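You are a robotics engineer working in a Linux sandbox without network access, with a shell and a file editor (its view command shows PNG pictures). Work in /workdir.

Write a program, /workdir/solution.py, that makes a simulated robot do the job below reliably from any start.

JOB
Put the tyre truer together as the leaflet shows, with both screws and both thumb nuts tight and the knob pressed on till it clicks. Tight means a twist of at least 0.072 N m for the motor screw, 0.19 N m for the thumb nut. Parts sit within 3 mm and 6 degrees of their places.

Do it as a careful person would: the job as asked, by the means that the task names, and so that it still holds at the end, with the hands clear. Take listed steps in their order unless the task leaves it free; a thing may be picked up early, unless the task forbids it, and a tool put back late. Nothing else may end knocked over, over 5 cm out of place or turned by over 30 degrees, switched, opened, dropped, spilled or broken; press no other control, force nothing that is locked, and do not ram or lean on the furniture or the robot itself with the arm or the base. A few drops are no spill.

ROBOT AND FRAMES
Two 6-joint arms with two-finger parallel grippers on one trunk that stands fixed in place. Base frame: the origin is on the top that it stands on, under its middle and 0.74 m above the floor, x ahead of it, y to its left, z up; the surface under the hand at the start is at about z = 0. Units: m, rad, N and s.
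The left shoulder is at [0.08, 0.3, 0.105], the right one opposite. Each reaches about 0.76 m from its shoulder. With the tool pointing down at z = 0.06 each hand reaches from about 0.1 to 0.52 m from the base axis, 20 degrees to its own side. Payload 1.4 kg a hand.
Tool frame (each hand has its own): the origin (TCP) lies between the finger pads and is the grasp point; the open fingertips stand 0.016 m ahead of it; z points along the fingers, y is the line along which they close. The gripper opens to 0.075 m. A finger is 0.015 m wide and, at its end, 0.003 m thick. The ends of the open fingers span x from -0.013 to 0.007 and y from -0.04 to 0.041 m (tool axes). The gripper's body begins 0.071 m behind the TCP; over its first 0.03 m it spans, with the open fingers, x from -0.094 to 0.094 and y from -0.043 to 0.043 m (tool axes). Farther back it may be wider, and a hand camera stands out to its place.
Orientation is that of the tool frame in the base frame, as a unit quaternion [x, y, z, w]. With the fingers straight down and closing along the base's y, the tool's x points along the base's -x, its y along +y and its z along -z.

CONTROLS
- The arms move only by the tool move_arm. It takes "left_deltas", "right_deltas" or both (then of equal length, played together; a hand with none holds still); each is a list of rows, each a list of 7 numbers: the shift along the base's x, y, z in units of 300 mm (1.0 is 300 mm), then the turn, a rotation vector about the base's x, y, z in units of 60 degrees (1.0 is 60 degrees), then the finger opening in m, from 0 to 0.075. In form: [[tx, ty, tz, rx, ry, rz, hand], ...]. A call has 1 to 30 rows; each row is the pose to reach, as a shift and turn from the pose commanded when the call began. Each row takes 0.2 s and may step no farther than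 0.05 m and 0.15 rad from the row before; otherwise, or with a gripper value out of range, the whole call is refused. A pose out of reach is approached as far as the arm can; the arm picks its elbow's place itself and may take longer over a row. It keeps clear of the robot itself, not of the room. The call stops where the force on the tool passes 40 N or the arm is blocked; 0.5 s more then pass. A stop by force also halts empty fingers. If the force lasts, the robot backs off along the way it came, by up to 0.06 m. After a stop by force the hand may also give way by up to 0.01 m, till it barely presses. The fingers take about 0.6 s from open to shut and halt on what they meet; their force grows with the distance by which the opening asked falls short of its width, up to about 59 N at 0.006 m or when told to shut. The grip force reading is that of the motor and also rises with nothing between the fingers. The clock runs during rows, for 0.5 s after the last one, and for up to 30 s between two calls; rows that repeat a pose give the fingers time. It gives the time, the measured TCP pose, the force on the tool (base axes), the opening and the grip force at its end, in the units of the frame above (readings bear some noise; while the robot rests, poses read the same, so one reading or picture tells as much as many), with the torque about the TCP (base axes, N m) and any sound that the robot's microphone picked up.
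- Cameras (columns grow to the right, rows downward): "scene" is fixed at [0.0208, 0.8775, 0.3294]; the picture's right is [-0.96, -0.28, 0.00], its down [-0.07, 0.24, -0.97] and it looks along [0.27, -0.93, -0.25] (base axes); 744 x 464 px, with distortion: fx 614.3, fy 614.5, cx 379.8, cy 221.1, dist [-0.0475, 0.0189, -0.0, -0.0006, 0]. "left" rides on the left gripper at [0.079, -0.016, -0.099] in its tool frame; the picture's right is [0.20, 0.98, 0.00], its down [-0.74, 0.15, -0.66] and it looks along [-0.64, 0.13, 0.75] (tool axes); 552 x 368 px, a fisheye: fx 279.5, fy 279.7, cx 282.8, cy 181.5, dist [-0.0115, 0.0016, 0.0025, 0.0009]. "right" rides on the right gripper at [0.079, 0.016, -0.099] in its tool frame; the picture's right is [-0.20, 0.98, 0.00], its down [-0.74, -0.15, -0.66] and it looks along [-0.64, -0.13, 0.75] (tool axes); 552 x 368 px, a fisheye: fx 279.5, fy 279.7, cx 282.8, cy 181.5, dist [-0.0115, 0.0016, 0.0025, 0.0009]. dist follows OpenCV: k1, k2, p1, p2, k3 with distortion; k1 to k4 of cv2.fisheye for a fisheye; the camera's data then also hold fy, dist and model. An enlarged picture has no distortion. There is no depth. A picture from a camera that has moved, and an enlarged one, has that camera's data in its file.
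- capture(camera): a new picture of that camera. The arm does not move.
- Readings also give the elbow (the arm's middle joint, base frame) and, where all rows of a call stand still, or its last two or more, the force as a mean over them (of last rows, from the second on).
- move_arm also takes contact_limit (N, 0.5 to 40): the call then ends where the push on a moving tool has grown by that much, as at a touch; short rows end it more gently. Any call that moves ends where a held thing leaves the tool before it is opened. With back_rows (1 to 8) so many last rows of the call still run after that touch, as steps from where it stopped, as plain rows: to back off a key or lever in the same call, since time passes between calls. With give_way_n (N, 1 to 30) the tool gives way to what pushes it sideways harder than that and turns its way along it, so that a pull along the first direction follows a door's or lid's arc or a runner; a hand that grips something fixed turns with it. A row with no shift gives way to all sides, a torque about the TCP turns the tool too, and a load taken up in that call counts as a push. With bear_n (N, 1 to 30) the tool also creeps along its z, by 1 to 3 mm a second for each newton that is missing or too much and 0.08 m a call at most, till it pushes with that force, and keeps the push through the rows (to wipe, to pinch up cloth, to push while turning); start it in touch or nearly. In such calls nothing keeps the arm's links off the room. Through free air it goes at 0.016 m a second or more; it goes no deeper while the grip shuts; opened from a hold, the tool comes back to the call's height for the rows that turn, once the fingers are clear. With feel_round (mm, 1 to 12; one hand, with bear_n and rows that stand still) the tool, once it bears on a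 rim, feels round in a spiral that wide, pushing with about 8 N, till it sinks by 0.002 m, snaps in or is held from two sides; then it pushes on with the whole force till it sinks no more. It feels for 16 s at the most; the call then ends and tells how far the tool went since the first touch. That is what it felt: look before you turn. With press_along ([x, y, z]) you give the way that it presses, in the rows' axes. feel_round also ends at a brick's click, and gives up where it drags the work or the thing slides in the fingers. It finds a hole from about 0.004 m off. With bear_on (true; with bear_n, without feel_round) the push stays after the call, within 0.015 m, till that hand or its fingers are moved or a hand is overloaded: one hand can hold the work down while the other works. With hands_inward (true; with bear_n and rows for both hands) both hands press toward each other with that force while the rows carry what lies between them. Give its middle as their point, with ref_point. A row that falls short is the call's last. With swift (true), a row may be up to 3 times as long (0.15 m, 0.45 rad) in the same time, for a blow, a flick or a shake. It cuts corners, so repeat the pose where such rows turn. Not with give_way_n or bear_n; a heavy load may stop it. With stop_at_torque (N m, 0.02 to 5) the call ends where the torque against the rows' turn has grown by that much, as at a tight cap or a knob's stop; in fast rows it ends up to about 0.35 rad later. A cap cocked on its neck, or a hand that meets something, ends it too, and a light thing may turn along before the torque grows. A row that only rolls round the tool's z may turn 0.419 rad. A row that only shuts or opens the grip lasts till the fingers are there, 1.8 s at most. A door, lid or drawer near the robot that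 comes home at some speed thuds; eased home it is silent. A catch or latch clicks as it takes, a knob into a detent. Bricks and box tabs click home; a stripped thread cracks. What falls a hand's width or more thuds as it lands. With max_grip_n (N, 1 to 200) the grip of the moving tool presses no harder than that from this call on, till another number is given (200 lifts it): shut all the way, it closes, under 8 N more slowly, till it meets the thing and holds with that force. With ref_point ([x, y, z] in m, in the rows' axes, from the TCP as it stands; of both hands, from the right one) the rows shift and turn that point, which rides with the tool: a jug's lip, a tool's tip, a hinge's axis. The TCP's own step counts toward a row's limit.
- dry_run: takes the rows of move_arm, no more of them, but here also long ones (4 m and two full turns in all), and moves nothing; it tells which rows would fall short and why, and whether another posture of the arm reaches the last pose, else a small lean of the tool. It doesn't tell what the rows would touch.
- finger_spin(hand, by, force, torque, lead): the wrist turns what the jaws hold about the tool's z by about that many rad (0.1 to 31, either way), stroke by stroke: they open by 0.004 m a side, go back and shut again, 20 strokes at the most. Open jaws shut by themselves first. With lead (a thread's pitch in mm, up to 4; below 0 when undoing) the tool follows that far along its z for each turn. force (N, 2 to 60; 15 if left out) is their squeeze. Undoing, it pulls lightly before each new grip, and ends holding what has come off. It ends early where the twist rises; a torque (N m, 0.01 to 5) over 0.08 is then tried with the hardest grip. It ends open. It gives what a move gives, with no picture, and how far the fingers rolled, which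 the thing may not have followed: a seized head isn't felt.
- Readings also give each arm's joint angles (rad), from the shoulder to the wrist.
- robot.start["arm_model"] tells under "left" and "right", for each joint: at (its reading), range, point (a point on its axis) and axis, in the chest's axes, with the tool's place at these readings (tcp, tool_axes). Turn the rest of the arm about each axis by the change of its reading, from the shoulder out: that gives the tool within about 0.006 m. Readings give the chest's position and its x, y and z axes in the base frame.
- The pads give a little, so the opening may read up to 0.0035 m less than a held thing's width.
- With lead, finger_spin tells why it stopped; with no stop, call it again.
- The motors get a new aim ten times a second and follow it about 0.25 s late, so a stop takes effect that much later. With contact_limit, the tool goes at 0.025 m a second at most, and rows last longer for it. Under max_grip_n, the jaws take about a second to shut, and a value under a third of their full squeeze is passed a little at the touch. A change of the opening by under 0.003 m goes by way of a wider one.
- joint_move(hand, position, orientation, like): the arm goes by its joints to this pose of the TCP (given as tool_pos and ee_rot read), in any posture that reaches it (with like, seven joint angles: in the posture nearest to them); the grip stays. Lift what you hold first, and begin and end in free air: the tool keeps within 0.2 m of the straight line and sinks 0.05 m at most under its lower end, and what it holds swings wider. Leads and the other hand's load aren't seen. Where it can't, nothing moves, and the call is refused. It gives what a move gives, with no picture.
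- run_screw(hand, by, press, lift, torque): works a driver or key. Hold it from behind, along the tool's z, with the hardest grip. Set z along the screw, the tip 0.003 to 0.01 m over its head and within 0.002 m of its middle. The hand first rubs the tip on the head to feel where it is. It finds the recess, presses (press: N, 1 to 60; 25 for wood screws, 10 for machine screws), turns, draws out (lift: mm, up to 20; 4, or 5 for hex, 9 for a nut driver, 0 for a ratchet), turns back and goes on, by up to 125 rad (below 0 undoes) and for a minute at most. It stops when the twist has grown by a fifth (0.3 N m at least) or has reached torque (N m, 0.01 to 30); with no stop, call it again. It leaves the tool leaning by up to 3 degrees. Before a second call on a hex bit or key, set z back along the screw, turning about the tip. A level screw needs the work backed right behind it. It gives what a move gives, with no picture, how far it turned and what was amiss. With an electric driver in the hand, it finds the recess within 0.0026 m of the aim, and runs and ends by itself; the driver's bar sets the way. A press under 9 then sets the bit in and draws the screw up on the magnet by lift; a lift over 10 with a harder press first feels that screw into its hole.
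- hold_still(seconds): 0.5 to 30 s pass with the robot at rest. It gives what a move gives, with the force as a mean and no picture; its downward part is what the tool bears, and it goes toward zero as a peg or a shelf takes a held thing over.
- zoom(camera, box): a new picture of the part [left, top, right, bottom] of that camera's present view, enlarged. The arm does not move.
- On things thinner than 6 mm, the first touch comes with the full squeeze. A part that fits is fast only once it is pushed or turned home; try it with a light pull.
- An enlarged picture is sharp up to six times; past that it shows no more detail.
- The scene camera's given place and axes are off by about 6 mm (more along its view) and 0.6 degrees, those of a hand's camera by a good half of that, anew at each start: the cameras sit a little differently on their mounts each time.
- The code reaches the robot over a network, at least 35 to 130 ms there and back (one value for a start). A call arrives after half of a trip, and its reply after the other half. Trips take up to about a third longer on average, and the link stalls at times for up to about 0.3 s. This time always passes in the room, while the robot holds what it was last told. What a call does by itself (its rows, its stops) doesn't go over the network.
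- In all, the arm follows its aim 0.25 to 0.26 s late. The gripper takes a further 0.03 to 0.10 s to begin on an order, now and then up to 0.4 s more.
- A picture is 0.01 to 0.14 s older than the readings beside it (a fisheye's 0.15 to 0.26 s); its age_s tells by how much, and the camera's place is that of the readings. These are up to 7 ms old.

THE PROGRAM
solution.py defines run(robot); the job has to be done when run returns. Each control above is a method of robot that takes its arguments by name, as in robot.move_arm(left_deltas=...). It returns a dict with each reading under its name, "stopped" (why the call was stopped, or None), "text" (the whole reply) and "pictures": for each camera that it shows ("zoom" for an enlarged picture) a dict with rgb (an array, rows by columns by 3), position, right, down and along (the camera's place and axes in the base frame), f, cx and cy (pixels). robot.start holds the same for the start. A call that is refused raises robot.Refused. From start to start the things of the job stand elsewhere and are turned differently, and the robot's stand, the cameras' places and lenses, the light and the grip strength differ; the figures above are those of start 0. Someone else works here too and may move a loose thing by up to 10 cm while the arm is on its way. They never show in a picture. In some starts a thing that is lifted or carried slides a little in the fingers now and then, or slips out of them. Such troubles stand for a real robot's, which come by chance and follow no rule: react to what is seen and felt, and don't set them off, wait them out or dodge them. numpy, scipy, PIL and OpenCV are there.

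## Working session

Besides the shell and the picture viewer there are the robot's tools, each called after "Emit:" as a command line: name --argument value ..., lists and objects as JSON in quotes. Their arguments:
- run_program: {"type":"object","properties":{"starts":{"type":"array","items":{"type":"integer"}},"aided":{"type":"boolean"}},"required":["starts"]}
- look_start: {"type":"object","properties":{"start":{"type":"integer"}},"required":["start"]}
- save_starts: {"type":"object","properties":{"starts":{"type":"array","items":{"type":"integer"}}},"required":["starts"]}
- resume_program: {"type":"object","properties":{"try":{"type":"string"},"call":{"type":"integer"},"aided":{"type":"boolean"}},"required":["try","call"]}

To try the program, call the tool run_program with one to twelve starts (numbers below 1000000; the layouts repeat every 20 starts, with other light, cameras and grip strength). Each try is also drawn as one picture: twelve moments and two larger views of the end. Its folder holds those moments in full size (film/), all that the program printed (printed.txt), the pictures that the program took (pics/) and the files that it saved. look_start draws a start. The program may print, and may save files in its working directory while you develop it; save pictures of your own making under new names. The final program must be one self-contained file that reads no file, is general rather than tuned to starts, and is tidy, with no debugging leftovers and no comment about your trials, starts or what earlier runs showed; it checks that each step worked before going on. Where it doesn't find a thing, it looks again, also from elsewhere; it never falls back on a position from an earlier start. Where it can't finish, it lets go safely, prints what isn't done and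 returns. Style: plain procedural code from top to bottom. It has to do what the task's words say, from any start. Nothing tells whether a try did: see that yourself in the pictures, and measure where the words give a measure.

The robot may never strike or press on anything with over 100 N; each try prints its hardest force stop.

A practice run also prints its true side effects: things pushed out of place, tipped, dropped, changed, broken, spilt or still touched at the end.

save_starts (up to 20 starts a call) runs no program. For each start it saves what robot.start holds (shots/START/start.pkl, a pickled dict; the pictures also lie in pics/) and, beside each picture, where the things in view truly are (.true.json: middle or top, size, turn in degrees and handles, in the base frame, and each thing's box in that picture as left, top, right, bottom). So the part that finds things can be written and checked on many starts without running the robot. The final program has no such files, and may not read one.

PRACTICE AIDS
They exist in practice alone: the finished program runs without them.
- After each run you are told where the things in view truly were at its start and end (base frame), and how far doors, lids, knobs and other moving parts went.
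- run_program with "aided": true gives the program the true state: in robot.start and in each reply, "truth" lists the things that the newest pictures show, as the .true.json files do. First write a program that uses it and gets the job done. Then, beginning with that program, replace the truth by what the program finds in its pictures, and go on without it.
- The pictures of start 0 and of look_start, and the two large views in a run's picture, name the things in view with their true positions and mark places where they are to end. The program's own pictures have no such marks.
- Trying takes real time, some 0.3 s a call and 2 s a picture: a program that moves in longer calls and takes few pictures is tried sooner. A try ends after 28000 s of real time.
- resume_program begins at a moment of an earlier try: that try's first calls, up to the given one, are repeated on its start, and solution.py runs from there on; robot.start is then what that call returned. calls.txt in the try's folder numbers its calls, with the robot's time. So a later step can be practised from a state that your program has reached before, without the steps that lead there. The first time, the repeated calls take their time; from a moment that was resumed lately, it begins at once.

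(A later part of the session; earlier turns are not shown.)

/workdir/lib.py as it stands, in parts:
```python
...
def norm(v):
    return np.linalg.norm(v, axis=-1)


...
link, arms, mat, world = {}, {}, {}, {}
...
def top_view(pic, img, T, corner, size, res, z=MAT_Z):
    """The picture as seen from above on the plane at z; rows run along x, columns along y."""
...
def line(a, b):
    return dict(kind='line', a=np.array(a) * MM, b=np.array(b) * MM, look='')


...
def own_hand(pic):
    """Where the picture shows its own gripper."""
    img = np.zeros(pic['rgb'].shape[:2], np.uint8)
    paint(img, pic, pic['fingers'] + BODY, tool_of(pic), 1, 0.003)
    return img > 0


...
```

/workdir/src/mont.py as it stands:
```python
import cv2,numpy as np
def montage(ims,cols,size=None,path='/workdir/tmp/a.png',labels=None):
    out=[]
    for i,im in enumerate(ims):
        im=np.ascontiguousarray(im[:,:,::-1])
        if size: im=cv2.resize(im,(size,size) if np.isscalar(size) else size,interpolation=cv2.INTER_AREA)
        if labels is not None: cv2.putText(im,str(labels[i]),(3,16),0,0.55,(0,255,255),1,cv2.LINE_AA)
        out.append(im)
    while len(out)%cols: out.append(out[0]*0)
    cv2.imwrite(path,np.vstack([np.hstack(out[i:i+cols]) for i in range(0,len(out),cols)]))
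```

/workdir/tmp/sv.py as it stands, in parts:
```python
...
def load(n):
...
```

View /workdir/runs/032_start5/film.png

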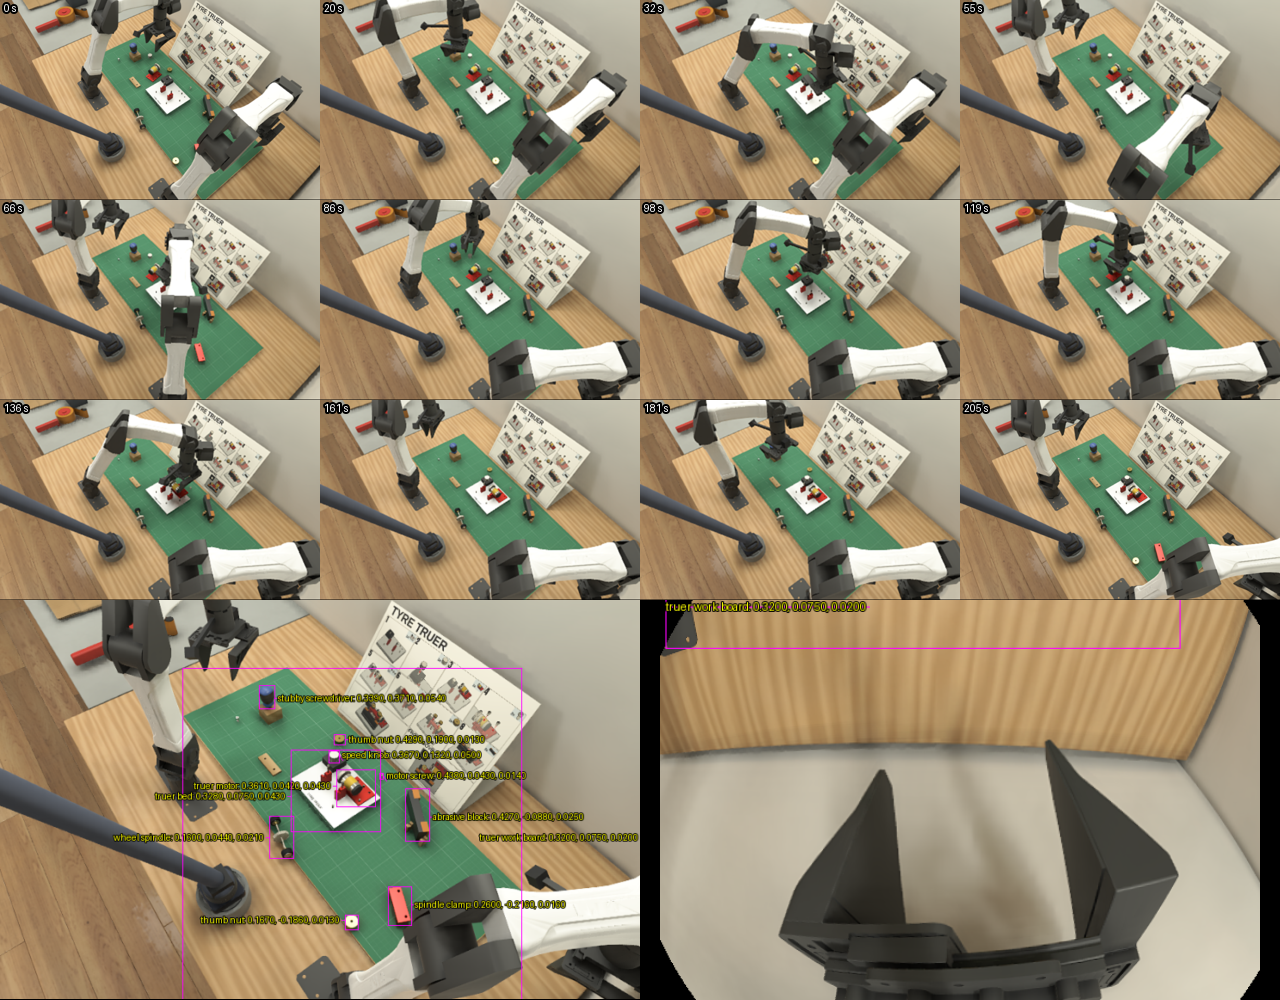

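```bash
cd /workdir/tmp && cat > walls.py <<'E'
from sv import *
ims=[];lab=[]
for n in range(20):
    L=load(n)
    corner=np.array([-0.05,-0.85]);res=0.004;size=(190,425)
    acc=np.zeros(size+(3,));W=np.zeros(size)
    spots=np.concatenate([corner+res*np.stack(np.indices(size),-1),np.zeros(size+(1,))],-1)
    for p in L:
        im=top_view(p,p['rgb'],p['T'],corner,size,res,0.0).astype(float)
        m=top_view(p,(~own_hand(p)).astype(np.float32),p['T'],corner,size,res,0.0)>0.99
        v=p['T'][:3,3]-spots;w=m*(v[...,2]/norm(v))**8
        acc+=im*w[...,None];W+=w
    im=(acc/(W[...,None]+1e-12)).astype(np.uint8).copy()
    for y in (-0.6,-0.5,0.5,0.6): cv2.line(im,(int((y-corner[1])/res),0),(int((y-corner[1])/res),189),(0,0,255),1)
    cv2.putText(im,f'{n} {world["board"][:2,3].round(3)}',(150,20),0,0.5,(255,255,0),1)
    ims.append(im)
M=np.vstack([np.hstack(ims[i:i+4]) for i in range(0,20,4)])
cv2.imwrite('/workdir/tmp/a.png',M[...,::-1])
E
python walls.py
```

```text
(no output)
```

View /workdir/tmp/a.png

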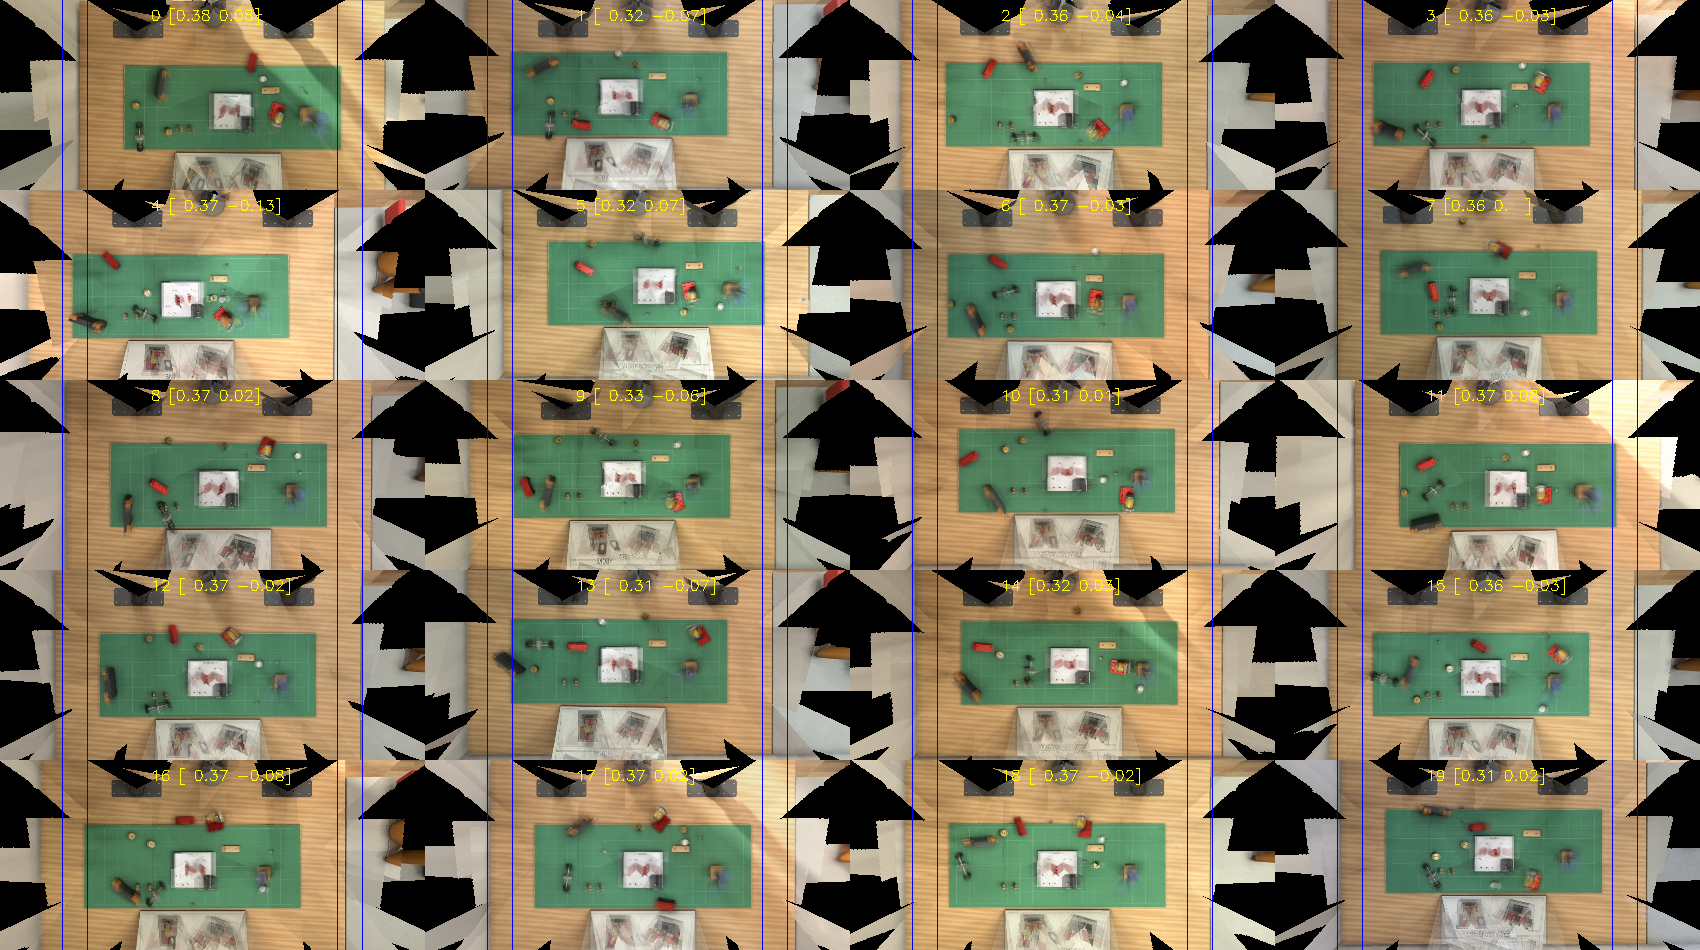

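```bash
cd /workdir && grep -h HEARD runs/03[12]*/log.txt | awk '{$1="";print}' | sort | uniq -c; python - <<'E'
import glob,re,numpy as np
for f in sorted(glob.glob('runs/03[12]*/log.txt')):
    kind=None;out={}
    for l in open(f):
        if ' PLAN ' in l: kind=l.split()[2]
        m=re.search(r'in hand \[(.*)\] (\S+)',l)
        if m:
            v=np.array(m.group(1).split(),float);o=out.setdefault(kind,[0,0,1]);o[0]=max(o[0],np.linalg.norm(v[:3]));o[1]=max(o[1],np.linalg.norm(v[3:]));o[2]=min(o[2],float(m.group(2)))
    b=[float(l.split()[-1]) for l in open(f) if '      bed [' in l]
    print(f[5:15],' '.join(f'{k}:{v[0]:.1f}/{v[1]:.0f}/{v[2]:.2f}' for k,v in out.items()),'bed',np.percentile(b,[0,10,50]).round(2), [l.split()[3] for l in open(f) if 'found bed' in l])
E
grep -h "over seat" runs/032_start[26789]/log.txt | head -0; for s in 2 6 7 8 9; do grep -B1 "CHECKPOINT step" runs/032_start$s/log.txt | grep "over seat" | cut -c1-100; done
```

```text
     10  HEARD snap
031_start0 knob:0.4/2/0.75 motor:0.6/9/0.71 screw:0.7/36/0.77 spindle:0.5/11/0.66 bed [0.59 0.64 0.7 ] ['0.77']
031_start1 knob:0.1/9/0.73 motor:1.0/12/0.67 screw:1.2/65/0.69 bed [0.62 0.66 0.69] ['0.72']
031_start3 knob:0.4/2/0.82 motor:0.8/8/0.76 screw:1.0/58/0.00 spindle:0.3/11/0.60 clamp:0.5/24/0.83 bed [0.57 0.61 0.69] ['0.75']
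031_start4 knob:0.3/9/0.78 motor:0.6/7/0.82 screw:0.7/51/0.71 bed [0.71 0.72 0.75] ['0.68']
032_start2 knob:0.3/5/0.83 motor:0.3/9/0.76 spindle:0.4/14/0.67 clamp:0.4/11/0.78 nut:0.4/23/0.80 bed [0.58 0.66 0.72] ['0.76', '0.74']
032_start5 knob:0.5/5/0.81 motor:0.4/11/0.78 bed [0.67 0.72 0.75] ['0.76']
032_start6 knob:0.2/3/0.82 motor:0.6/35/0.75 spindle:0.3/11/0.57 clamp:0.4/8/0.79 nut:0.7/15/0.69 bed [0.53 0.59 0.71] ['0.56']
032_start7 knob:0.3/4/0.62 motor:0.2/5/0.81 spindle:0.3/11/0.69 clamp:0.7/8/0.79 nut:1.0/28/0.68 bed [0.6  0.62 0.71] ['0.73', '0.72']
032_start8 knob:0.5/6/0.78 motor:0.4/7/0.76 spindle:0.2/9/0.62 clamp:0.6/12/0.89 nut:0.9/19/0.71 bed [0.64 0.68 0.72] ['0.57', '0.76']
032_start9 knob:0.3/5/0.77 motor:0.5/21/0.74 spindle:0.3/17/0.59 clamp:0.3/13/0.89 nut:0.6/16/0.73 bed [0.62 0.66 0.72] ['0.76']
242     over seat [ 0.08  0.37  0.03  1.26 -0.78 -0.01] 0.87
364     over seat [-0.11 -0.53  0.33  1.11 -2.96  0.56] 0.82
438     over seat [0.02 0.01 0.09 0.14 9.19 2.04] 0.69
600     over seat [ 0.01  0.06  1.9   3.86 -1.57  0.32] 0.78
234     over seat [-0.27  0.51  0.28  2.02 -0.96 -0.  ] 0.86
377     over seat [ 0.11  0.05 -0.05 -0.11  9.45 -3.28] 0.81
445     over seat [-0.    0.09  0.03 -2.27 -0.45  0.09] 0.65
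503     over seat [  0.     0.02   1.78   6.89 -10.13   3.27] 0.83
355     over seat [-0.11  0.34  0.46 -2.   -1.57 -0.01] 0.77
438     over seat [  0.01  -0.49  -0.51  -1.25 -19.4    4.33] 0.84
508     over seat [ -0.08  -0.13   1.07   4.32 -35.73   6.03] 0.57
607     over seat [ 0.13 -0.33  1.21 -6.14 12.22 -4.78] 0.82
231     over seat [-0.4   0.18  0.5  -1.97  0.59  0.  ] 0.85
309     over seat [-0.01 -0.42  0.22  0.02  1.51  1.38] 0.82
480     over seat [ -0.05  -0.23   0.3    2.8  -20.52  -0.58] 0.67
581     over seat [ -0.07  -0.16   1.81  -0.92 -15.93   1.44] 0.94
221     over seat [-0.13 -0.11  0.56 -0.77 -2.49 -0.  ] 0.82
349     over seat [ 0.27  0.06  0.02 -1.59  6.52  0.02] 0.83
419     over seat [ 0.04 -0.32 -0.55 -5.39 15.68 -2.08] 0.44
525     over seat [ 0.08 -0.13  1.95 -1.08  1.67 -6.26] 0.91
```

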